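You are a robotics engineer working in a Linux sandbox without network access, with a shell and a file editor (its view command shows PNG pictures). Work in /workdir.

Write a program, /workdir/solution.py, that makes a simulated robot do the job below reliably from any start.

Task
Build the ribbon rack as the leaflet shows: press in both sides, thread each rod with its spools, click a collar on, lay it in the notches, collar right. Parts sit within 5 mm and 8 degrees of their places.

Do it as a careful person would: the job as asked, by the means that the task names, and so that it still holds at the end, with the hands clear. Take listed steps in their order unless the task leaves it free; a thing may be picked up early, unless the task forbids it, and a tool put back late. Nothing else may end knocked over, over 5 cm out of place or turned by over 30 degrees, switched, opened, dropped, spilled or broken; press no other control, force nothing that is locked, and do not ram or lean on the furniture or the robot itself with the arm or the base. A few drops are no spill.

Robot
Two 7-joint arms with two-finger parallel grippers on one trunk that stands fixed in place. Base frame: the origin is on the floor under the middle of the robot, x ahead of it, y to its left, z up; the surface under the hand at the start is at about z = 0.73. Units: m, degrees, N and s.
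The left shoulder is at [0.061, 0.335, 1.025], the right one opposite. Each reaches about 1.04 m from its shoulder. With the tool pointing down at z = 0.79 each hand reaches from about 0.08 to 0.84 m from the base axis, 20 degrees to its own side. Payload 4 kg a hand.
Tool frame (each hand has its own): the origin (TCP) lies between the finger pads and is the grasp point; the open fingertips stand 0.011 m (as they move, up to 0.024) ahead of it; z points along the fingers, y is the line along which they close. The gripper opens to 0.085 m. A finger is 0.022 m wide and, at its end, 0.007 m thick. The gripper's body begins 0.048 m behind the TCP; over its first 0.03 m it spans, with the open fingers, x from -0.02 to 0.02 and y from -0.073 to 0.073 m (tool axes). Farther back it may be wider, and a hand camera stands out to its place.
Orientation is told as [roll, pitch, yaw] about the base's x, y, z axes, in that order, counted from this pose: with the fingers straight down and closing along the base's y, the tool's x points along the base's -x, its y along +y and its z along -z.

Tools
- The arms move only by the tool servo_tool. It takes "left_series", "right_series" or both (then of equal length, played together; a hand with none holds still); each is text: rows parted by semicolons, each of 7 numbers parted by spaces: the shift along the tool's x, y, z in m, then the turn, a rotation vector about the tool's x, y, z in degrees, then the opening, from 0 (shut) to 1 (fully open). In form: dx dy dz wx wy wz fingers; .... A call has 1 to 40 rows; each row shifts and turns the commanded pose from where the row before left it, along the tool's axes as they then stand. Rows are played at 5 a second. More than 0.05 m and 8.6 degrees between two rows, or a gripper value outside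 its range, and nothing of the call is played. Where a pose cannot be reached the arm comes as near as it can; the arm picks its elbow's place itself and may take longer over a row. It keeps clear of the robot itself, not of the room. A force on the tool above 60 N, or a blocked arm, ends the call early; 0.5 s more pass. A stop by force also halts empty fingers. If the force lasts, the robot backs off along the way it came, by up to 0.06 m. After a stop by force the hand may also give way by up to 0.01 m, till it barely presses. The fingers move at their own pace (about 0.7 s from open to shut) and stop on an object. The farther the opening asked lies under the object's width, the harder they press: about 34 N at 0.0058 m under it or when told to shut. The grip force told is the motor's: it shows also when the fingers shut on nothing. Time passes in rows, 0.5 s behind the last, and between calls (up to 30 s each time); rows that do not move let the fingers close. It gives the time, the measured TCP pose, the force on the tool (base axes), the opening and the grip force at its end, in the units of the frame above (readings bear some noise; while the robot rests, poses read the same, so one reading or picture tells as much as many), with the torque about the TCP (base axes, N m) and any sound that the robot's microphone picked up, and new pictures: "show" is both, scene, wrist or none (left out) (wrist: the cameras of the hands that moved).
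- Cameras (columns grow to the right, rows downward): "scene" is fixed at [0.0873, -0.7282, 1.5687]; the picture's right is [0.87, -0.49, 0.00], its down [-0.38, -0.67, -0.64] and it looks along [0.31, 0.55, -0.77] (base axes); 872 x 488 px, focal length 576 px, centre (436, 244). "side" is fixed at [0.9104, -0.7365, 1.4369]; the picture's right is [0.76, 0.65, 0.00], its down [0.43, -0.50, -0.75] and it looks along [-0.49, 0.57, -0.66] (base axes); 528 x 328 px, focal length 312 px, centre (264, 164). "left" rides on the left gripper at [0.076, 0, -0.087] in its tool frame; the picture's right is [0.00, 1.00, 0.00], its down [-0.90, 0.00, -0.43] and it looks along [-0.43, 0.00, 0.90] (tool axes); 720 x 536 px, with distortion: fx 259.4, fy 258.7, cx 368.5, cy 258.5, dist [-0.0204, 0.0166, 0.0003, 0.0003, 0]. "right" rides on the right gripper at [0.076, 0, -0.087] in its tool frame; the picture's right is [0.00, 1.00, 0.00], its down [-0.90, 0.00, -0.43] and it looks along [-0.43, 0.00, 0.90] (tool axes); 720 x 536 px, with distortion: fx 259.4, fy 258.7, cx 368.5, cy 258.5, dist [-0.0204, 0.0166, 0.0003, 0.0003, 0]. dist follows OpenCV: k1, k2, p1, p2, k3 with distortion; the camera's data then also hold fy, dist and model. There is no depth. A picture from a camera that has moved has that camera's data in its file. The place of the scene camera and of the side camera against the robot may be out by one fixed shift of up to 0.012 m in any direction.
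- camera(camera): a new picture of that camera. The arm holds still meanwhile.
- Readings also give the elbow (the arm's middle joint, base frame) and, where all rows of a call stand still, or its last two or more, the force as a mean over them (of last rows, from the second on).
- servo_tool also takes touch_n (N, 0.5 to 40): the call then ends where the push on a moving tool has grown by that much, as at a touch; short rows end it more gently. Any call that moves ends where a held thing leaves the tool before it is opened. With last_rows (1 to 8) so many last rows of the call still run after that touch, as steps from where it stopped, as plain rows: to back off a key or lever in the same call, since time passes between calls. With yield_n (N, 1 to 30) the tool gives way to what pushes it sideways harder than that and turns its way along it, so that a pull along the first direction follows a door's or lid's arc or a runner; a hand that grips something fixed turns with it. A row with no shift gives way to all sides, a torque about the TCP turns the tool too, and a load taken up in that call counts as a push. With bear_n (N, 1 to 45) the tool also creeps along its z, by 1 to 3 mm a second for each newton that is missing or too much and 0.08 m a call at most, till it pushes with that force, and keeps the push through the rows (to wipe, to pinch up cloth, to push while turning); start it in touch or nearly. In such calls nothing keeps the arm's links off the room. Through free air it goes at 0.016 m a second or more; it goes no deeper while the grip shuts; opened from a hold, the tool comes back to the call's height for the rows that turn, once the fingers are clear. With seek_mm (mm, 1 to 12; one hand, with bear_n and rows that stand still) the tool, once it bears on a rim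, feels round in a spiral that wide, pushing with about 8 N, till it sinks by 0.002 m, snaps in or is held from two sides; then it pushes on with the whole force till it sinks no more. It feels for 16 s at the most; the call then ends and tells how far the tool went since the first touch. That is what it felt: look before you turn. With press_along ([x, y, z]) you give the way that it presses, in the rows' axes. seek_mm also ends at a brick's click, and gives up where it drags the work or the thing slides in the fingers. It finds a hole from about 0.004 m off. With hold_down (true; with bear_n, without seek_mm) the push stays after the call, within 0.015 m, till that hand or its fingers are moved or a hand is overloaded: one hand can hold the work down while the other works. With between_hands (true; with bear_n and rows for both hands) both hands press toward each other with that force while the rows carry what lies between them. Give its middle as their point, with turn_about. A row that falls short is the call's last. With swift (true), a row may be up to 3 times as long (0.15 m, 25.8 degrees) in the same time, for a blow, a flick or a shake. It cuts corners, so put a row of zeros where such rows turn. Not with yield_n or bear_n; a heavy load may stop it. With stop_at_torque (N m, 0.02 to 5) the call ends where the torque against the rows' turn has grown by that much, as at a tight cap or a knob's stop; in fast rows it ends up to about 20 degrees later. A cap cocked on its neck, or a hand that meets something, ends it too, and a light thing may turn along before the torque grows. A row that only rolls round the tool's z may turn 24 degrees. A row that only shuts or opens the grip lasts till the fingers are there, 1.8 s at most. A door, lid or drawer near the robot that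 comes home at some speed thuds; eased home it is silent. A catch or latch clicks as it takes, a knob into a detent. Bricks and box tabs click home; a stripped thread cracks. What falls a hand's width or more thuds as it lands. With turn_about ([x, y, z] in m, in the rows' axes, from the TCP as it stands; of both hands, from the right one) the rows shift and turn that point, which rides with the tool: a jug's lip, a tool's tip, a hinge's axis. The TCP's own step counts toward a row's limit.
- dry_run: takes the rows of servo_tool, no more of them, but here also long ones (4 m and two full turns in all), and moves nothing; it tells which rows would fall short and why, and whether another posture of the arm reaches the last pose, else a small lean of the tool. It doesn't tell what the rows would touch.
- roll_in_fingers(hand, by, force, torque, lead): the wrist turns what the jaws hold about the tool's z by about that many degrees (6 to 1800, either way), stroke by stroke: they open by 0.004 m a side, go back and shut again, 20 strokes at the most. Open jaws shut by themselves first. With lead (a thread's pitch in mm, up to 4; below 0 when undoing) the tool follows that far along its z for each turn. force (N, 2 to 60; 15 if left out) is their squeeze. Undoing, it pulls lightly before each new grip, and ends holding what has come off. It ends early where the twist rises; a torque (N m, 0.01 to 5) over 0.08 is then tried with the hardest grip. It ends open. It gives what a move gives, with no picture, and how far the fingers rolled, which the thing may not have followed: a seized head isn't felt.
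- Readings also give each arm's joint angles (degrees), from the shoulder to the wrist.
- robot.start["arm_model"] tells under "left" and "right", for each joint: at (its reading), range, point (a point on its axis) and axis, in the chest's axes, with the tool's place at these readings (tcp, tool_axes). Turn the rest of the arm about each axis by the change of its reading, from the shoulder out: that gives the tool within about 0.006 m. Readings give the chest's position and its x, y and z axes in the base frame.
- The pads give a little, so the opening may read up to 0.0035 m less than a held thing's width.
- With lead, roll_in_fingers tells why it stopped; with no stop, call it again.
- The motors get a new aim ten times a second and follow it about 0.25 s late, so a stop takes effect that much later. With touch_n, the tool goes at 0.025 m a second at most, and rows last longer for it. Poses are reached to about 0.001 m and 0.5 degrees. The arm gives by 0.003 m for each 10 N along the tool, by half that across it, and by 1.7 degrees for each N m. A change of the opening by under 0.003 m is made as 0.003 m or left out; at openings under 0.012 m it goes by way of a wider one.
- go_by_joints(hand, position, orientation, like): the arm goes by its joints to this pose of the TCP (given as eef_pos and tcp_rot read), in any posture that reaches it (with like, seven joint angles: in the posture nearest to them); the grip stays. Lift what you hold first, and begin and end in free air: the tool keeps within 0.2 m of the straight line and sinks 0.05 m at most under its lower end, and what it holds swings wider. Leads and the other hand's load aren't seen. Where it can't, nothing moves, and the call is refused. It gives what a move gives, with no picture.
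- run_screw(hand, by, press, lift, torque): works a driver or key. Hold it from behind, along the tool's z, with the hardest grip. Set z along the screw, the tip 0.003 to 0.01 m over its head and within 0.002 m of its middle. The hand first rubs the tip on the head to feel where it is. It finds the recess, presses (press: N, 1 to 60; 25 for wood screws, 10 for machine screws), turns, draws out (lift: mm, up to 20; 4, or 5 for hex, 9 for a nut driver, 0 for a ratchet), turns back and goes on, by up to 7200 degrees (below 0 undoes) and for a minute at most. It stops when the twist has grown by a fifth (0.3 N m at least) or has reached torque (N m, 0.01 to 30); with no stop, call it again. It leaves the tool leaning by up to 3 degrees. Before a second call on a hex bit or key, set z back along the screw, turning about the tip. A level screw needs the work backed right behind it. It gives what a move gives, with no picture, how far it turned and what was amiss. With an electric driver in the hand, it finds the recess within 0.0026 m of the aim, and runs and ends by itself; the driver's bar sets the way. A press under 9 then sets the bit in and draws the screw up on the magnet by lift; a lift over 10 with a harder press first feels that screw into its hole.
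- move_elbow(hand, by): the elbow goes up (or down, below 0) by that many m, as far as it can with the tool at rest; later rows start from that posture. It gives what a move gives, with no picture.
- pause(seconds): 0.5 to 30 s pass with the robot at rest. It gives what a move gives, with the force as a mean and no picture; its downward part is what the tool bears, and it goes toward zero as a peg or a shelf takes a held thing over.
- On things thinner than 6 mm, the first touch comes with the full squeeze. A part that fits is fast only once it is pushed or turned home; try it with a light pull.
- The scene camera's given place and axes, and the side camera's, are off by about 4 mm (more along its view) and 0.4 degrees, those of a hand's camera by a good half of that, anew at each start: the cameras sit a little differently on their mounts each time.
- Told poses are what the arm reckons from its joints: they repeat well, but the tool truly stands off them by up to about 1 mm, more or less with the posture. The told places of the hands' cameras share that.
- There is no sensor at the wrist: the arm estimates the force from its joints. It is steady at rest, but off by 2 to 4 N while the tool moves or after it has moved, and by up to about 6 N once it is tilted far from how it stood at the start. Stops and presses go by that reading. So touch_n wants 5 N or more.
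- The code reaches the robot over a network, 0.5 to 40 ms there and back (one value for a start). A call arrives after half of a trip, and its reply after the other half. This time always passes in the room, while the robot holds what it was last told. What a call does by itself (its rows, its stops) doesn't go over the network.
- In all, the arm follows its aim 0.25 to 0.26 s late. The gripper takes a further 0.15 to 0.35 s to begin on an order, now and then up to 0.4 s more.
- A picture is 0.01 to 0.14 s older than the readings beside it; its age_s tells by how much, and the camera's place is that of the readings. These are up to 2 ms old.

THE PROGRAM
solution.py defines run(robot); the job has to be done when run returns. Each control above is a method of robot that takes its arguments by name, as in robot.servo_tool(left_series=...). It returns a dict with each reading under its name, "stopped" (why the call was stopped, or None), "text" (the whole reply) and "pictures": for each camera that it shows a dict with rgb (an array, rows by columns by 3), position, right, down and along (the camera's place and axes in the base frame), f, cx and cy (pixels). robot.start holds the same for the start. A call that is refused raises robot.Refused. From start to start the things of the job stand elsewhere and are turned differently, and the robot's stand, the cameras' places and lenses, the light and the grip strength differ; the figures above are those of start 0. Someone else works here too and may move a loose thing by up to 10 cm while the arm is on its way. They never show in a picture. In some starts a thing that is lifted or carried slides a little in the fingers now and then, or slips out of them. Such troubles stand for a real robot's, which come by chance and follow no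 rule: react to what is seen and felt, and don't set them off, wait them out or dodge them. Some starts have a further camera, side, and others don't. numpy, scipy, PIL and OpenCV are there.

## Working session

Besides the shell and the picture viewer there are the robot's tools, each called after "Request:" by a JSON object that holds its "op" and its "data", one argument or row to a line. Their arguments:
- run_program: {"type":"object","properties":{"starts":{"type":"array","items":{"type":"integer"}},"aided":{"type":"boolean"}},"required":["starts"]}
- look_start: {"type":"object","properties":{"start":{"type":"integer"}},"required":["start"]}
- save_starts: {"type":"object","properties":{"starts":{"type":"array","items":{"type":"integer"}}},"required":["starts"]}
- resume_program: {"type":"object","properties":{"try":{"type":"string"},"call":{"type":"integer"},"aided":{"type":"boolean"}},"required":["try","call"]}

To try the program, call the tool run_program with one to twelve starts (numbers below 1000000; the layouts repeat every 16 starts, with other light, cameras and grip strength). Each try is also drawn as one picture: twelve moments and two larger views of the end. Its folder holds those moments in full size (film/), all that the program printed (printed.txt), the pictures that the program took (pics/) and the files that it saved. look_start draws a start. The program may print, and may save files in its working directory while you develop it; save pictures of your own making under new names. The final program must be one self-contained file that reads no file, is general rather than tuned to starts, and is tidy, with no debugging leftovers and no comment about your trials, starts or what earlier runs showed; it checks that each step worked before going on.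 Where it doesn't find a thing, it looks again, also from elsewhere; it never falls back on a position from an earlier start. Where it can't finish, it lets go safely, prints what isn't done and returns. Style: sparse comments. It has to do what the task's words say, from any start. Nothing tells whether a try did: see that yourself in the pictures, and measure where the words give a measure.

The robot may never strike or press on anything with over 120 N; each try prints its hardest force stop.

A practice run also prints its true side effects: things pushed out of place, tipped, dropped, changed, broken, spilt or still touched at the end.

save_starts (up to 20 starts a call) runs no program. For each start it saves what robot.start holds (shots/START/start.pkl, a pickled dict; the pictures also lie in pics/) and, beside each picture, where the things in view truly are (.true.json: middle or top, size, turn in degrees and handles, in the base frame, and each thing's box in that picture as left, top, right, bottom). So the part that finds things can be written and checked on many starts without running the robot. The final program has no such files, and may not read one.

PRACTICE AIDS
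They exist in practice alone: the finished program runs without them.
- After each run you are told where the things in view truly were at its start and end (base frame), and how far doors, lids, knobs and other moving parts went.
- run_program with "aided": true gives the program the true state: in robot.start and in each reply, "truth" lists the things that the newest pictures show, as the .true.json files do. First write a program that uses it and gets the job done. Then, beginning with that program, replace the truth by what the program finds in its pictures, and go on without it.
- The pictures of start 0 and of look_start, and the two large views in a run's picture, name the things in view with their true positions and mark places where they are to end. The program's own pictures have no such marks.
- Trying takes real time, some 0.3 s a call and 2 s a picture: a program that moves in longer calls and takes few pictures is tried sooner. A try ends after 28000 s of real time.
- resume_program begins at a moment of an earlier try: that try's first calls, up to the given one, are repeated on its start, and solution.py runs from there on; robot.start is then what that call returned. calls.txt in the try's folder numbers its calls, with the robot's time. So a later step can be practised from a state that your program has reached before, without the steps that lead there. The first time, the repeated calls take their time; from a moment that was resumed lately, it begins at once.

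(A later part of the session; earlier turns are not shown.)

```bash
cd /workdir; cat src/00_head.py src/10_arm.py src/20_parts.py
```

```text
"""Builds the ribbon rack: two sides pressed into the base, three threaded rods in their notches."""
import collections
import contextlib
import copy
import functools
import itertools

import cv2
import numpy as np
from scipy import ndimage
from scipy.spatial.transform import Rotation

MM = 0.001
AHEAD, LEFT, UP = np.eye(3)
TOOL_DOWN = np.diag([-1.0, 1.0, -1.0])
CAMERA_ON_TOOL = np.array([0.076, 0.0, -0.087])
FULL_GAP = 0.085


class Trouble(Exception):
    """A step did not work out; it may be tried again."""


class OutOfReach(Trouble):
    """The arm did not get to the pose."""


# ---------------------------------------------------------------- geometry

def vec(*values):
    return np.array(values, float)


def mm(*values):
    return MM * np.array(values, float)


def norm(v):
    return np.linalg.norm(v, axis=-1)


def unit(v):
    return v / np.maximum(norm(v), 1e-12)[..., None]


def grid(*axes):
    return np.stack(np.meshgrid(*axes, indexing="ij"), -1)


def turn(rotvec):
    return cv2.Rodrigues(np.asarray(rotvec, float))[0]


def turn_of(R):
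    return Rotation.from_matrix(R).as_rotvec()


def about(axis, degrees):
    return turn(axis * np.radians(degrees))


def angle(a, b):
    return np.degrees(np.arccos(np.clip(np.sum(unit(a) * unit(b), -1), -1, 1)))


def swing(a, b):
    """The least turn that takes direction a to direction b."""
    axis = np.cross(unit(a), unit(b))
    if norm(axis) < 1e-9:
        axis = np.cross(a, [0.3, 0.5, 0.8])
    return about(unit(axis), angle(a, b))


def leaning(azimuth, tilt, camera_on_top=True):
    """Tool axes with the hand `tilt` degrees off the vertical, toward `azimuth` from its fingers."""
    flip = TOOL_DOWN if camera_on_top else np.diag([1.0, -1.0, -1.0])
    return about(UP, azimuth) @ about(LEFT, tilt) @ flip


class Pose:
    def __init__(self, p, R=None):
        self.p = np.array(p, float)
        self.R = np.eye(3) if R is None else np.array(R, float)

    def __matmul__(self, other):
        if isinstance(other, Pose):
            return Pose(self.p + self.R @ other.p, self.R @ other.R)
        return np.asarray(other, float) @ self.R.T + self.p

    @property
    def inv(self):
        return Pose(-self.R.T @ self.p, self.R.T)

    @property
    def axis(self):
        return self.R[:, 2]

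    def local(self, points):
        return (np.asarray(points, float) - self.p) @ self.R

    def shifted(self, by):
        return Pose(self.p + by, self.R)

    def advanced(self, by):
        return self.shifted(by * self.axis)

    def nudged(self, twist):
        return Pose(self.p + twist[:3], turn(twist[3:]) @ self.R)

    def twist_to(self, other):
        return np.r_[other.p - self.p, turn_of(other.R @ self.R.T)]


HERE = Pose(np.zeros(3))


def spun(axis, degrees):
    return Pose(np.zeros(3), about(axis, degrees))


class Solid:
    """A box, or a cylinder along its own z."""

    def __init__(self, pose, half, is_round=False):
        self.pose, self.half, self.is_round = pose, np.array(half, float), is_round

    def at(self, pose):
        return Solid(pose @ self.pose, self.half, self.is_round)

    def distance(self, points):
        q = self.pose.local(points)
        if self.is_round:
            out = np.stack([np.hypot(q[..., 0], q[..., 1]), np.abs(q[..., 2])], -1) - self.half[1:]
        else:
            out = np.abs(q) - self.half
        return norm(np.maximum(out, 0)) + np.minimum(out.max(-1), 0)

    def hides(self, eye, points, grown):
        half = self.half + grown
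        start = self.pose.local(eye)
        ray = self.pose.local(points) - start + 1e-12
        near, far = (-half - start) / ray, (half - start) / ray
        enter, leave = np.minimum(near, far), np.maximum(near, far)
        if self.is_round:
            a, b = np.sum(ray[:, :2] ** 2, 1), ray[:, :2] @ start[:2]
            root = np.sqrt(np.maximum(b * b - a * (start[:2] @ start[:2] - half[0] ** 2), 0))
            enter[:, :2], leave[:, :2] = ((-b - root) / a)[:, None], ((-b + root) / a)[:, None]
        return np.maximum(enter.max(1), 0) < np.minimum(leave.min(1), 1)

    def beads(self):
        """Balls (x, y, z, radius) that fill the solid, with bare points on its corners."""
        r = self.half.min()
        steps = [np.linspace(r - h, h - r, 1 + int(np.ceil(1.4 * (h - r) / r))) for h in self.half]
        centres = np.array(list(itertools.product(*steps)))
        corners = np.array(list(itertools.product((-1, 1), repeat=3))) * self.half
        if self.is_round:
            spokes = circle(1, 0, 12)[0]
            if self.half[0] > r:
                centres = spokes * (self.half[0] - r)
            corners = np.vstack([spokes * self.half[0] + end * self.half[2] * UP for end in (-1, 1)])
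        return np.c_[self.pose @ np.vstack([centres, corners]), [r] * len(centres) + [0] * len(corners)]


def box(x, y, z):
    """From the spans along x, y and z in mm."""
    spans = np.sort(mm(x, y, z))
    return Solid(Pose(spans.mean(1)), np.ptp(spans, axis=1) / 2)


def drum(radius, low, high):
    return Solid(Pose(mm(0, 0, (low + high) / 2)), mm(radius, radius, (high - low) / 2), True)


def circle(radius, height, count):
    """Points on a circle round z, and its tangents there."""
    a = np.arange(count) * 2 * np.pi / count
    spokes = np.c_[np.cos(a), np.sin(a), 0 * a]
    return radius * spokes + height * UP, np.cross(UP, spokes)


def line(a, b, spacing):
    count = max(1, int(norm(b - a) / spacing))
    share = (np.arange(count) + 1) / (count + 1)
    return a + share[:, None] * (b - a), np.tile(unit(b - a), (count, 1))


def clearance(tools, beads, solids, enough=0.03):
    """For each tool pose, the least distance from the beads that ride with it to the solids."""
    R, p = np.array([t.R for t in tools]), np.array([t.p for t in tools])
    points = (beads[:, :3] @ R.transpose(0, 2, 1) + p[:, None]).reshape(-1, 3)
    radii = np.tile(beads[:, 3], len(tools))
    low, high = (points - radii[:, None] - enough).T.copy(), (points + radii[:, None] + enough).T.copy()
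    least = np.full(len(points), enough)
    for solid in solids:
        extent = np.abs(solid.pose.R) @ solid.half
        near = np.flatnonzero(low[2] < solid.pose.p[2] + extent[2])
        for i in (1, 0):
            near = near[(low[i, near] < solid.pose.p[i] + extent[i]) & (high[i, near] > solid.pose.p[i] - extent[i])]
        if len(near):
            least[near] = np.minimum(least[near], solid.distance(points[near]) - radii[near])
    return least.reshape(len(tools), -1).min(1)


# ---------------------------------------------------------------- the hand's shape

def fingertip(gap):
    """How far the fingertips stand ahead of the TCP."""
    return np.interp(gap, mm(0, 20, 40, 55, 70, 85), mm(24, 23.7, 22, 19.7, 16.2, 11))


@functools.lru_cache(None)
def hand_solids(gap_mm):
    """Fingers, palm, camera and wrist in the tool frame."""
    def link(a, b, width, thickness):
        a, b = mm(0, *a), mm(0, *b)
        return Solid(Pose((a + b) / 2, swing(UP, b - a)), mm(width, thickness, norm(b - a) / MM + 8) / 2)

    h, t = gap_mm / 2, fingertip(gap_mm * MM) / MM
    elbow = (58 + 8 * gap_mm / 85, -65 - 25 * gap_mm / 85)
    finger = [box((-11, 11), (h, h + 7), (t - 37, t - 3)), box((-7, 7), (h, h + 7), (t - 7, t)),
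              box((-9, 9), (h + 3, h + 14), (t - 42, t - 6)), link((h + 9, t - 30), (h + 26, t - 50), 24, 13),
              link((h + 26, t - 50), elbow, 28, 14), link((13, -78), (h + 7.5, t - 44), 40, 12)]
    body = [box((-20, 20), (-26, 26), (-90, -49)), box((-20, 20), (-62, 62), (-108, -68)), drum(38, -150, -88),
            drum(48, -350, -135), box((62, 96), (-20, 20), (-117, -84)), box((30, 80), (-20, 20), (-140, -100)),
            box((-56, -30), (-20, 20), (-120, -82)), box((30, 80), (-47, 47), (-165, -138))]
    return finger + [part.at(spun(UP, 180)) for part in finger] + body


@functools.lru_cache(None)
def hand_beads(gap_mm):
    return np.vstack([solid.beads() for solid in hand_solids(gap_mm)])


# ---------------------------------------------------------------- one arm

def turns(angles):
    """Turns about z, y and z in a row, for an array of such triples."""
    return Rotation.from_euler("ZYZ", angles, degrees=True).as_matrix()


def resample(path, step, degrees):
    """Poses along the path, at most so far apart, easing in and out."""
    twists = [a.twist_to(b) for a, b in zip(path, path[1:])]
    ends = np.cumsum([0] + [max(norm(t[:3]) / step, np.degrees(norm(t[3:])) / degrees, 1e-6) for t in twists])
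    pace = np.ones(int(np.ceil(ends[-1] + 0.99)) if ends[-1] > 0.5 else 1)
    pace[[0, -1]] = 0.5
    poses = []
    for s in np.cumsum(pace) / pace.sum() * ends[-1]:
        i = min(np.searchsorted(ends, s) - 1, len(twists) - 1)
        poses.append(path[i].nudged(twists[i] * (s - ends[i]) / (ends[i + 1] - ends[i])))
    return poses


def camera_pose(picture):
    axes = np.transpose([picture[key] for key in ("right", "down", "along")])
    return Pose(picture["position"], Rotation.from_matrix(axes).as_matrix())


class Arm:
    MOUNT_SPREAD = 3, 0.5

    def __init__(self, robot, name):
        self.robot, self.name, self.reading = robot, name, robot.start
        self.opening = min(self.gap, FULL_GAP)
        self.bias = np.zeros(6)
        self.lens = Pose(CAMERA_ON_TOOL, self.pose.R.T @ camera_pose(robot.start["pictures"][name]).R)
        self.mount = HERE
        self.held = self.hold = self.width = None
        self.heard, self.shunned = "", []
        model = robot.start["arm_model"][name]
        chest = Pose(robot.start["chest position"], np.transpose(robot.start["chest axes"]))
        points, axes = chest @ model["point"], np.array(model["axis"]) @ chest.R.T
        self.shoulder = points[1]
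        links = np.diff([points[1], points[3], points[5], chest @ model["tcp"]], axis=0)
        self.lengths = norm(links)
        self.signs = np.sign([axes[0] @ UP, 1, 1, 1, axes[4] @ links[1], 1, axes[6] @ links[2]])

    def read(self, what):
        return np.array(self.reading[f"{self.name}_{what}"], float)

    @property
    def pose(self):
        axes = Rotation.from_euler("xyz", self.read("tcp_rot"), degrees=True).as_matrix()
        return Pose(self.read("eef_pos"), axes @ TOOL_DOWN).nudged(self.bias)

    @property
    def gap(self):
        return float(self.read("finger_gap"))

    @property
    def force(self):
        return self.read("contact_force")

    @property
    def joints(self):
        return self.read("joint angles") * self.signs

    def wrists(self, tools):
        """Where the wrist is at these poses, seen from the shoulder."""
        return np.array([tool.p - self.lengths[2] * tool.axis for tool in tools]) - self.shoulder

    def postures(self, tools):
        """Joint angles that reach these poses with the elbow up."""
        R, wrist = np.array([tool.R for tool in tools]), self.wrists(tools)
        upper, fore, _ = self.lengths
        elbow = np.arccos(np.clip((norm(wrist) ** 2 - upper ** 2 - fore ** 2) / (2 * upper * fore), -1, 1))
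        lift = np.arctan2(norm(wrist[:, :2]), wrist[:, 2])
        lift -= np.arctan2(fore * np.sin(elbow), upper + fore * np.cos(elbow))
        heading, lift, elbow = np.degrees([np.arctan2(wrist[:, 1], wrist[:, 0]), lift, elbow])
        M = turns(np.c_[heading, lift + elbow, 0 * lift]).transpose(0, 2, 1) @ R
        twist, roll = np.arctan2(M[:, 1, 2], M[:, 0, 2]), np.arctan2(-M[:, 2, 1], M[:, 2, 0])
        bend = np.arccos(np.clip(M[:, 2, 2], -1, 1))
        return np.c_[heading, lift, 0 * lift, elbow, np.degrees([twist, bend, roll]).T]

    def strain(self, tools):
        """0 for poses that come easily, above 1 for those out of reach or too near the other arm."""
        _, lift, _, elbow, twist, bend, roll = self.postures(tools).T
        apart = norm(self.wrists(tools)[:, :2] + self.shoulder[:2] * [0, 2])
        across = -np.sign(self.shoulder[1]) * np.array([tool.p[1] for tool in tools])
        return np.max([(30 - lift) / 22, (45 - elbow) / 27, (elbow - 120) / 22, (np.abs(twist) - 100) / 60,
                       (bend - 90) / 22, (25 - bend) / 30, (np.abs(roll) - 125) / 40, (0.34 - apart) / 0.12,
                       (across - 0.25) / 0.22, 0 * lift], axis=0)

    def effort(self, start, tools):
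        """The cost of turning the wrist from the start to each of these poses."""
        return 0.001 * np.abs(self.postures(tools) - self.postures([start]))[:, 4:].sum(1)

    def drawn_in(self, tool):
        """The pose, drawn toward the shoulder as far as it takes to keep the elbow bent."""
        wrist = self.wrists([tool])[0]
        limit = np.sqrt(max((0.99 * self.lengths[:2].sum()) ** 2 - wrist[2] ** 2, 0))
        return tool.shifted(min(limit - norm(wrist[:2]), 0) * unit(wrist * [1, 1, 0]))

    def sweep(self, goal, count):
        """The tool's poses if all joints turned evenly from here to the goal."""
        joints = self.joints
        for i in (1, 5):
            if joints[i] < 0:
                joints[i - 1:i + 2] = (joints[i - 1:i + 2] * [1, -1, 1] + [360, 180, 360]) % 360 - 180
        q = np.linspace(joints, self.postures([goal])[0], count)
        upper = turns(q[:, :3])
        fore = upper @ turns(q[:, 2:5] * [0, 1, 0])
        hand = fore @ turns(q[:, 4:] + [0, 0, 180])
        poses = list(map(Pose, self.shoulder + np.stack([upper, fore, hand], -1)[:, :, 2] @ self.lengths, hand))
        errors = np.linspace(poses[0].twist_to(self.pose), poses[-1].twist_to(goal), count)
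        return [pose.nudged(error) for pose, error in zip(poses, errors)]

    def rows(self, start, poses):
        rows = [[*a.local(b.p), *np.degrees(turn_of(a.R.T @ b.R)), self.opening / FULL_GAP]
                for a, b in zip([start] + poses, poses)]
        return {f"{self.name}_series": ";".join(" ".join(f"{value:.5f}" for value in row) for row in rows)}

    def note(self, reading):
        self.reading = reading
        self.heard += "".join(text for text in reading["text"].splitlines() if text.startswith("heard"))
        return reading["stopped"]

    def play(self, poses, **options):
        """Returns why the rows were stopped, if they were."""
        start = self.pose
        for i in range(0, len(poses), 40):
            stopped = self.note(self.robot.servo_tool(**self.rows(start, poses[i:i + 40]), **options))
            if stopped:
                return stopped
            start = poses[i:i + 40][-1]

    def reaches(self, path):
        poses = resample([self.pose] + path, 0.08, 20)
        reply = self.robot.dry_run(**self.rows(self.pose, poses[::-1][::1 + len(poses) // 40][::-1]))
        return "would fall short" not in reply["text"]

    def move(self, *path, speed=0.2, **options):
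        poses = resample([self.pose, *path], speed / 5, 6.5 if self.held else 8)
        return self.play(poses + poses[-1:] * 2, **options)

    def shift(self, by, speed=0.1, **options):
        return self.move(self.pose.shifted(by), speed=speed, **options)

    def swing_to(self, target):
        orientation = Rotation.from_matrix(target.R @ TOOL_DOWN).as_euler("xyz", degrees=True)
        like = self.postures([target])[0] * self.signs
        try:
            return self.note(self.robot.go_by_joints(hand=self.name, position=target.p.tolist(),
                                                     orientation=orientation.tolist(), like=like.tolist()))
        except self.robot.Refused as refusal:
            return str(refusal)

    def set_fingers(self, opening):
        self.opening = float(np.clip(opening, 0, FULL_GAP))
        self.play([self.pose] * 3)

    def beads(self, *gaps):
        """The hand as it is, and at these other gaps, with its load."""
        beads = [hand_beads(gap) for gap in {round(gap / MM) for gap in (self.gap, *gaps)}]
        return np.vstack(beads + [solid.at(self.hold).beads() for solid in (self.held.shape if self.held else [])])


# ---------------------------------------------------------------- the kit's parts

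def joined(pieces):
    return tuple(np.vstack(column) for column in zip(*pieces))


def loop(corners, spacing):
    corners = mm(*corners)
    return [line(a, b, spacing * MM) for a, b in zip(corners, np.roll(corners, -1, axis=0))]


def rectangle(x, y, z, spacing):
    return loop([(x[0], y[0], z), (x[1], y[0], z), (x[1], y[1], z), (x[0], y[1], z)], spacing)


def prism(profile, half):
    """The edges of a board with this profile in x and z, without those it stands on."""
    faces = [edge for y in (-half, half) for edge in loop([(x, y, z) for x, z in profile], 7)[:-1]]
    return faces + [line(mm(x, -half, z), mm(x, half, z), 3.3 * MM) for x, z in profile[1:-1]]


def hoop(radius, height, density=1):
    return circle(radius * MM, height * MM, int(density * (10 + 1.2 * radius)))


def flanks(eye, radius, low, high):
    """The two lines that bound a cylinder round z as seen from the eye."""
    share = radius * MM / max(norm(eye[:2]), 1e-6)
    if share > 0.7:
        return []
    toward = unit(eye * [1, 1, 0])
    feet = [radius * MM * (share * toward + side * np.sqrt(1 - share ** 2) * np.cross(UP, toward)) for side in (-1, 1)]
    return [line(foot + low * MM * UP, foot + high * MM * UP, 3.5 * MM) for foot in feet]


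def end_arc(eye, radius, height, outward):
    """The half of a rounded end's rim that stands against the background."""
    points, tangents = hoop(radius, height)
    keep = points[:, :2] @ eye[:2] * outward * (eye[2] - height * MM) < 0
    return points[keep], tangents[keep]


class Part:
    """Its pose is None while its place is not known; `sure` is the share of its outline that a picture must show.
    Probes are (point in mm, colour, weight): that colour shows there or, with a weight below 0, does not."""
    CENTRE = mm(0, 0, 0)
    sure = 0.45
    shape = []
    marks = []
    last_seen = None

    def __init__(self, pose=None):
        self.pose = pose

    def __str__(self):
        return type(self).__name__.lower()

    def lose(self):
        self.last_seen, self.pose = self.centre, None

    @property
    def solids(self):
        return [solid.at(self.pose) for solid in self.shape] if self.pose else []

    @property
    def beads(self):
        """Balls that fill it, in its own frame."""
        beads = np.vstack([solid.beads() for solid in self.shape])
        return beads[beads[:, 3] > 0]

    @property
    def centre(self):
        return self.pose @ self.CENTRE

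    def edges(self, eye):
        return self.marks

    def own_outline(self, eye):
        points, tangents = joined(self.edges(eye))
        seen = np.ones(len(points), bool)
        for solid in self.shape:
            seen &= ~solid.hides(eye, points, -0.25 * MM)
        return points[seen], tangents[seen]

    def outline(self, eye):
        """Points on the edges that the eye sees of this part, and the edges' directions."""
        points, tangents = self.own_outline(self.pose.local(eye))
        return self.pose @ points, tangents @ self.pose.R.T


class Side(Part):
    """Origin under its middle, level with the ends of the tabs; the high end is toward +x."""
    HIGH_STEP = 61.5
    STEPS = [(-62, -92, -31, 65), (0, -31, 31, 81), (62, 31, 92, 97)]
    shape = [box((-92, 92), (-5, 5), (10, 47))] + [box(x, (-5, 5), (0, 10)) for x in ((-75, -47), (25, 74.5))] + [
        box(x, (-5, 5), (46, z)) for notch, start, end, top in STEPS
        for x, z in (((start, notch - 6), top), ((notch + 6, end), top), ((start, end), top - 18))]
    profile = [(-92, 10)] + [corner for notch, start, end, top in STEPS for corner in (
        (start, top), (notch - 8.4, top), (notch - 5.4, top - 5), (notch - 5.4, top - 18), (notch + 5.4, top - 18),
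        (notch + 5.4, top - 5), (notch + 8.4, top), (end, top))] + [(92, 10)]
    marks = prism(profile, 5)
    CENTRE = mm(0, 0, 48.5)
    probes = [((notch + x, 0, z), "wood", weight) for notch, _, _, top in STEPS for x in (-23, 0, 23)
              for z, weight in ((16, 1), (38, 1), (top - 6 - 18 * (x == 0), 1), (top + 10, -1), (-10, -1))]
    probes += [((x, 0, z), "wood", -1) for x, z in ((-102, 20), (-102, 55), (102, 20), (102, 55), (102, 90))]

    @property
    def upright(self):
        return angle(self.pose.axis, UP) < 15

    @property
    def rests(self):
        """On its tabs or, if it has fallen over, on the face that is down."""
        if not self.pose or self.upright:
            return [(HERE, range(-21, 22, 3))]
        face = np.sign(self.pose.R[2, 1])
        return [(Pose(mm(0, 48.5 * face, 5), about(AHEAD, 90 * face)), range(0, 360, 30))]


class Base(Part):
    """Origin in the middle of its top; the red lip is toward -x. Sides pressed into it count as part of it."""
    HEIGHT = 18
    SEATS = {"left": Pose(mm(3.75, 61.5, -10)), "right": Pose(mm(3.75, -61.5, -10))}
    BOARD = [box((-104, 104), (-80, 80), (-HEIGHT, 0)), box((-102, -92), (-50, 50), (0, 5))]
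    marks = rectangle((-104, 104), (-80, 80), 0, 9)
    marks += [edge for x in ((-71.5, -43), (28.5, 79)) for y in (-61.5, 61.5)
              for edge in rectangle(x, (y - 5.45, y + 5.45), 0, 4)]
    rests = [(Pose(mm(0, 0, HEIGHT)), range(-24, 25, 3))]

    def __init__(self, pose=None):
        super().__init__(pose)
        self.filled = []

    @property
    def shape(self):
        return self.BOARD + [solid.at(self.SEATS[place]) for place in self.filled for solid in Side.shape]

    def edges(self, eye):
        return self.marks + [(self.SEATS[place] @ points, tangents)
                             for place in self.filled for points, tangents in Side.marks]

    def seat(self, place):
        return self.pose @ self.SEATS[place]

    def notches(self, row):
        """Where a rod lies, collar to the right; row 0 is at the back."""
        x, _, _, top = Side.STEPS[2 - row]
        stub = self.SEATS["left"].p * [1, 0, 1] + mm(x, Rod.LENGTH / 2 - 0.5, top - 13.5)
        return self.pose @ Pose(stub, about(AHEAD, 90))


class Block(Part):
    """Holds a rod upright. Origin in the middle of its top."""
    HEIGHT, DEPTH = 22, 18
    shape = [box((-14, 14), (-14, 14), (-HEIGHT, 0))]
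    marks = rectangle((-14, 14), (-14, 14), 0, 4) + [hoop(5, 0)]

    @property
    def seat(self):
        return self.pose @ Pose(mm(0, 0, -self.DEPTH))


class Rails(Block):
    """Two strips that hold a side upright."""
    HEIGHT = DEPTH = 9
    shape = [box((-69, 69), (-13, 13), (-HEIGHT, 0))]
    marks = [edge for y in (-9.4, 9.4) for edge in rectangle((-69, 69), (y - 3.7, y + 3.7), 0, 6)]


class Leaflet(Part):
    """Origin in the middle of its lower edge, x to the right, y up the page; the marks are its view from above."""
    ROWS, CELLS = (97, 66, 35), (108.7, 120.4, 132.1, 143.8)
    shape = [box((-216, 216), (0, 312), (-120, 0))]
    marks = rectangle((85, 166), (9, 125), 0, 4)
    marks += [edge for y in ROWS for edge in rectangle((103, 149.5), (y - 12, y + 12), 0, 4)]


class Ring(Part):
    """A spool or a collar: origin in the middle, z along the bore."""
    RADIUS = HUB = BORE = HEIGHT = 0

    @property
    def rests(self):
        """Flat, propped on an edge, and on its rim."""
        middle = mm(0, 0, self.HEIGHT / 2)
        return [(Pose(middle), [0]), (Pose(middle, about(LEFT, 20)), range(0, 360, 30)),
                (Pose(mm(0, 0, self.RADIUS), about(LEFT, 90)), range(0, 180, 10))]

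    @property
    def probes(self):
        """With the near face at +z and x toward the eye."""
        r, h, spokes = self.RADIUS, self.HEIGHT / 2, circle(1, 0, 8)[0]
        inside = [*(0.75 * r * spokes + h * UP), *(0.9 * r * spokes[[-1, 0, 1]] - 0.5 * h * UP)]
        outside = [(r + 5) * spoke - np.sign(spoke[0].round(1)) * (h + 2) * UP for spoke in spokes]
        hub = [(self.HUB + self.BORE) / 2 * spoke + h * UP for spoke in spokes if self.HUB > self.BORE]
        kinds = (inside, self.colour, 1), (outside, self.colour, -1), (hub, "wood", 0.7)
        return [(point, colour, weight) for points, colour, weight in kinds for point in points]

    def girth(self):
        """Points round the body, and the normals there."""
        spokes = circle(1, 0, 24)[0]
        return spokes * self.RADIUS * MM, spokes

    def skin(self):
        """Points where its colour shows, and the normals there."""
        points = circle((self.RADIUS + self.HUB) / 2 * MM, 0, 16)[0]
        faces = [(points + self.HEIGHT / 2 * MM * face, np.tile(face, (16, 1))) for face in (UP, -UP)]
        return joined(faces + [self.girth()])

    def bore_rim(self, eye, height):
        """The stretch of the bore's rim at one end that the eye sees against the opening at the other."""
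        points, tangents = hoop(self.BORE, height, 1.5)
        beyond = points - (eye - points) * 2 * height * MM / (eye[2] - height * MM + 1e-9)
        keep = norm(beyond[:, :2]) < (self.BORE + 0.05) * MM
        return points[keep], tangents[keep]


class Spool(Ring):
    RADIUS, HUB, BORE, HEIGHT = 25, 10.5, 6.15, 22
    shape = [drum(RADIUS, -11, 11)]

    def __init__(self, colour):
        super().__init__()
        self.colour = colour

    def __str__(self):
        return f"{self.colour} spool"

    def edges(self, eye):
        near = np.copysign(self.HEIGHT / 2, eye[2])
        return [hoop(radius, near) for radius in (self.RADIUS, self.HUB, self.BORE)] + [hoop(self.RADIUS, -near)]

    def own_outline(self, eye):
        return joined([super().own_outline(eye), self.bore_rim(eye, -np.copysign(self.HEIGHT / 2, eye[2]))])


class Collar(Ring):
    RADIUS, HUB, BORE, HEIGHT = 15, 4.6, 4.6, 12
    shape = [drum(RADIUS, -6, 6)]
    colour = "black"

    def own_outline(self, eye):
        """Black on black does not show: only its silhouette, and the bore where the eye sees through it."""
        near, pieces = np.copysign(self.HEIGHT / 2, eye[2]), flanks(eye, self.RADIUS, -6, 6)
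        for height in (near, -near):
            points, tangents = hoop(self.RADIUS, height, 2)
            keep = (np.sum(unit(eye - points) * unit(points * [1, 1, 0]), 1) > 0) == (height != near)
            pieces += [(points[keep], tangents[keep]), self.bore_rim(eye, height)]
        return joined(pieces)


class Rod(Part):
    """Origin at the end of the stub, z toward the tip."""
    LENGTH, FLANGE = 145, 26
    CENTRE = mm(0, 0, LENGTH / 2)
    SECTIONS = [(4.5, 0, 18), (17, 18, FLANGE), (5.5, FLANGE, 115), (4.5, 115, 141), (2.5, 141, LENGTH)]

    def __init__(self, pose=None):
        super().__init__(pose)
        self.row, self.rings, self.fastened = None, [], False

    @property
    def sure(self):
        return 0.42 if self.rings else 0.52

    @classmethod
    def radius_at(cls, height):
        return next(radius for radius, _, high in cls.SECTIONS if height < high + 2)

    def level(self, index):
        """Where along the rod the ring with this index begins."""
        return self.FLANGE + sum(ring.HEIGHT for ring in self.rings[:index])

    def ring_pose(self, index, ring):
        return self.pose @ Pose(mm(0, 0, self.level(index) + ring.HEIGHT / 2))

    @property
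    def rests(self):
        if self.fastened:
            return [(Pose(mm(-self.LENGTH / 2, 0, Spool.RADIUS), about(LEFT, 90)), range(0, 360, 6))]
        return [(Pose(mm(-self.LENGTH / 2, 0, 19), about(LEFT, 95.8)), range(0, 360, 30))]

    @property
    def sections(self):
        return self.SECTIONS + [(ring.RADIUS, self.level(i), self.level(i + 1)) for i, ring in enumerate(self.rings)]

    @property
    def shape(self):
        return [drum(*section) for section in self.sections]

    @property
    def probes(self):
        """With x toward the eye: the spools' colours, or wood with none beside it."""
        if self.rings:
            return [(about(UP, around) @ vec(ring.RADIUS, 0, self.level(i) + along), ring.colour, 1)
                    for i, ring in enumerate(self.rings[:4]) for around in (-42, 0, 42) for along in (5, 17)]
        marks = [(0, z, 1) for z in range(3, 145, 10)] + [(-13, 22, 1.5), (13, 22, 1.5), (0, 152, -2), (0, -7, -0.5)]
        marks += [(y, z, -0.8) for z in range(50, 145, 22) for y in (-9, 9)]
        return [((0, y, z), "wood", weight) for y, z, weight in marks]

    @property
    def tip(self):
        return self.pose @ mm(0, 0, self.LENGTH)

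    def edges(self, eye):
        rims = [hoop(radius, z) for radius, low, high in self.sections if radius > 6 for z in (low, high)]
        ends = [end_arc(eye, 3.9, 0, -1), end_arc(eye, 2.5, self.LENGTH, 1)]
        if angle(eye - mm(0, 0, self.LENGTH), UP) > 116:
            ends.append(end_arc(eye, 4.5, 141, 1))
        return rims + ends + sum((flanks(eye, *section) for section in self.sections if section[0] > 3), [])


class Pads(Part):
    """The edges of the fully open finger pads, in the tool frame."""
    marks = [line(mm(*a) * [1, side, 1], mm(*b) * [1, side, 1], 1.5 * MM) for side in (-1, 1) for a, b in (
        ((-10.5, 42.6, -25), (-10.5, 42.6, 5)), ((-6, 42.6, 10.2), (7, 42.6, 10.2)),
        ((11.5, 43.7, -26), (11.5, 43.7, 4)), ((11.5, 49.3, -26), (11.5, 49.3, 5)),
        ((11.5, 44, -27.6), (11.5, 49, -27.6)), ((11.5, 42.5, 7.1), (11.5, 48, 7.1)))]
```

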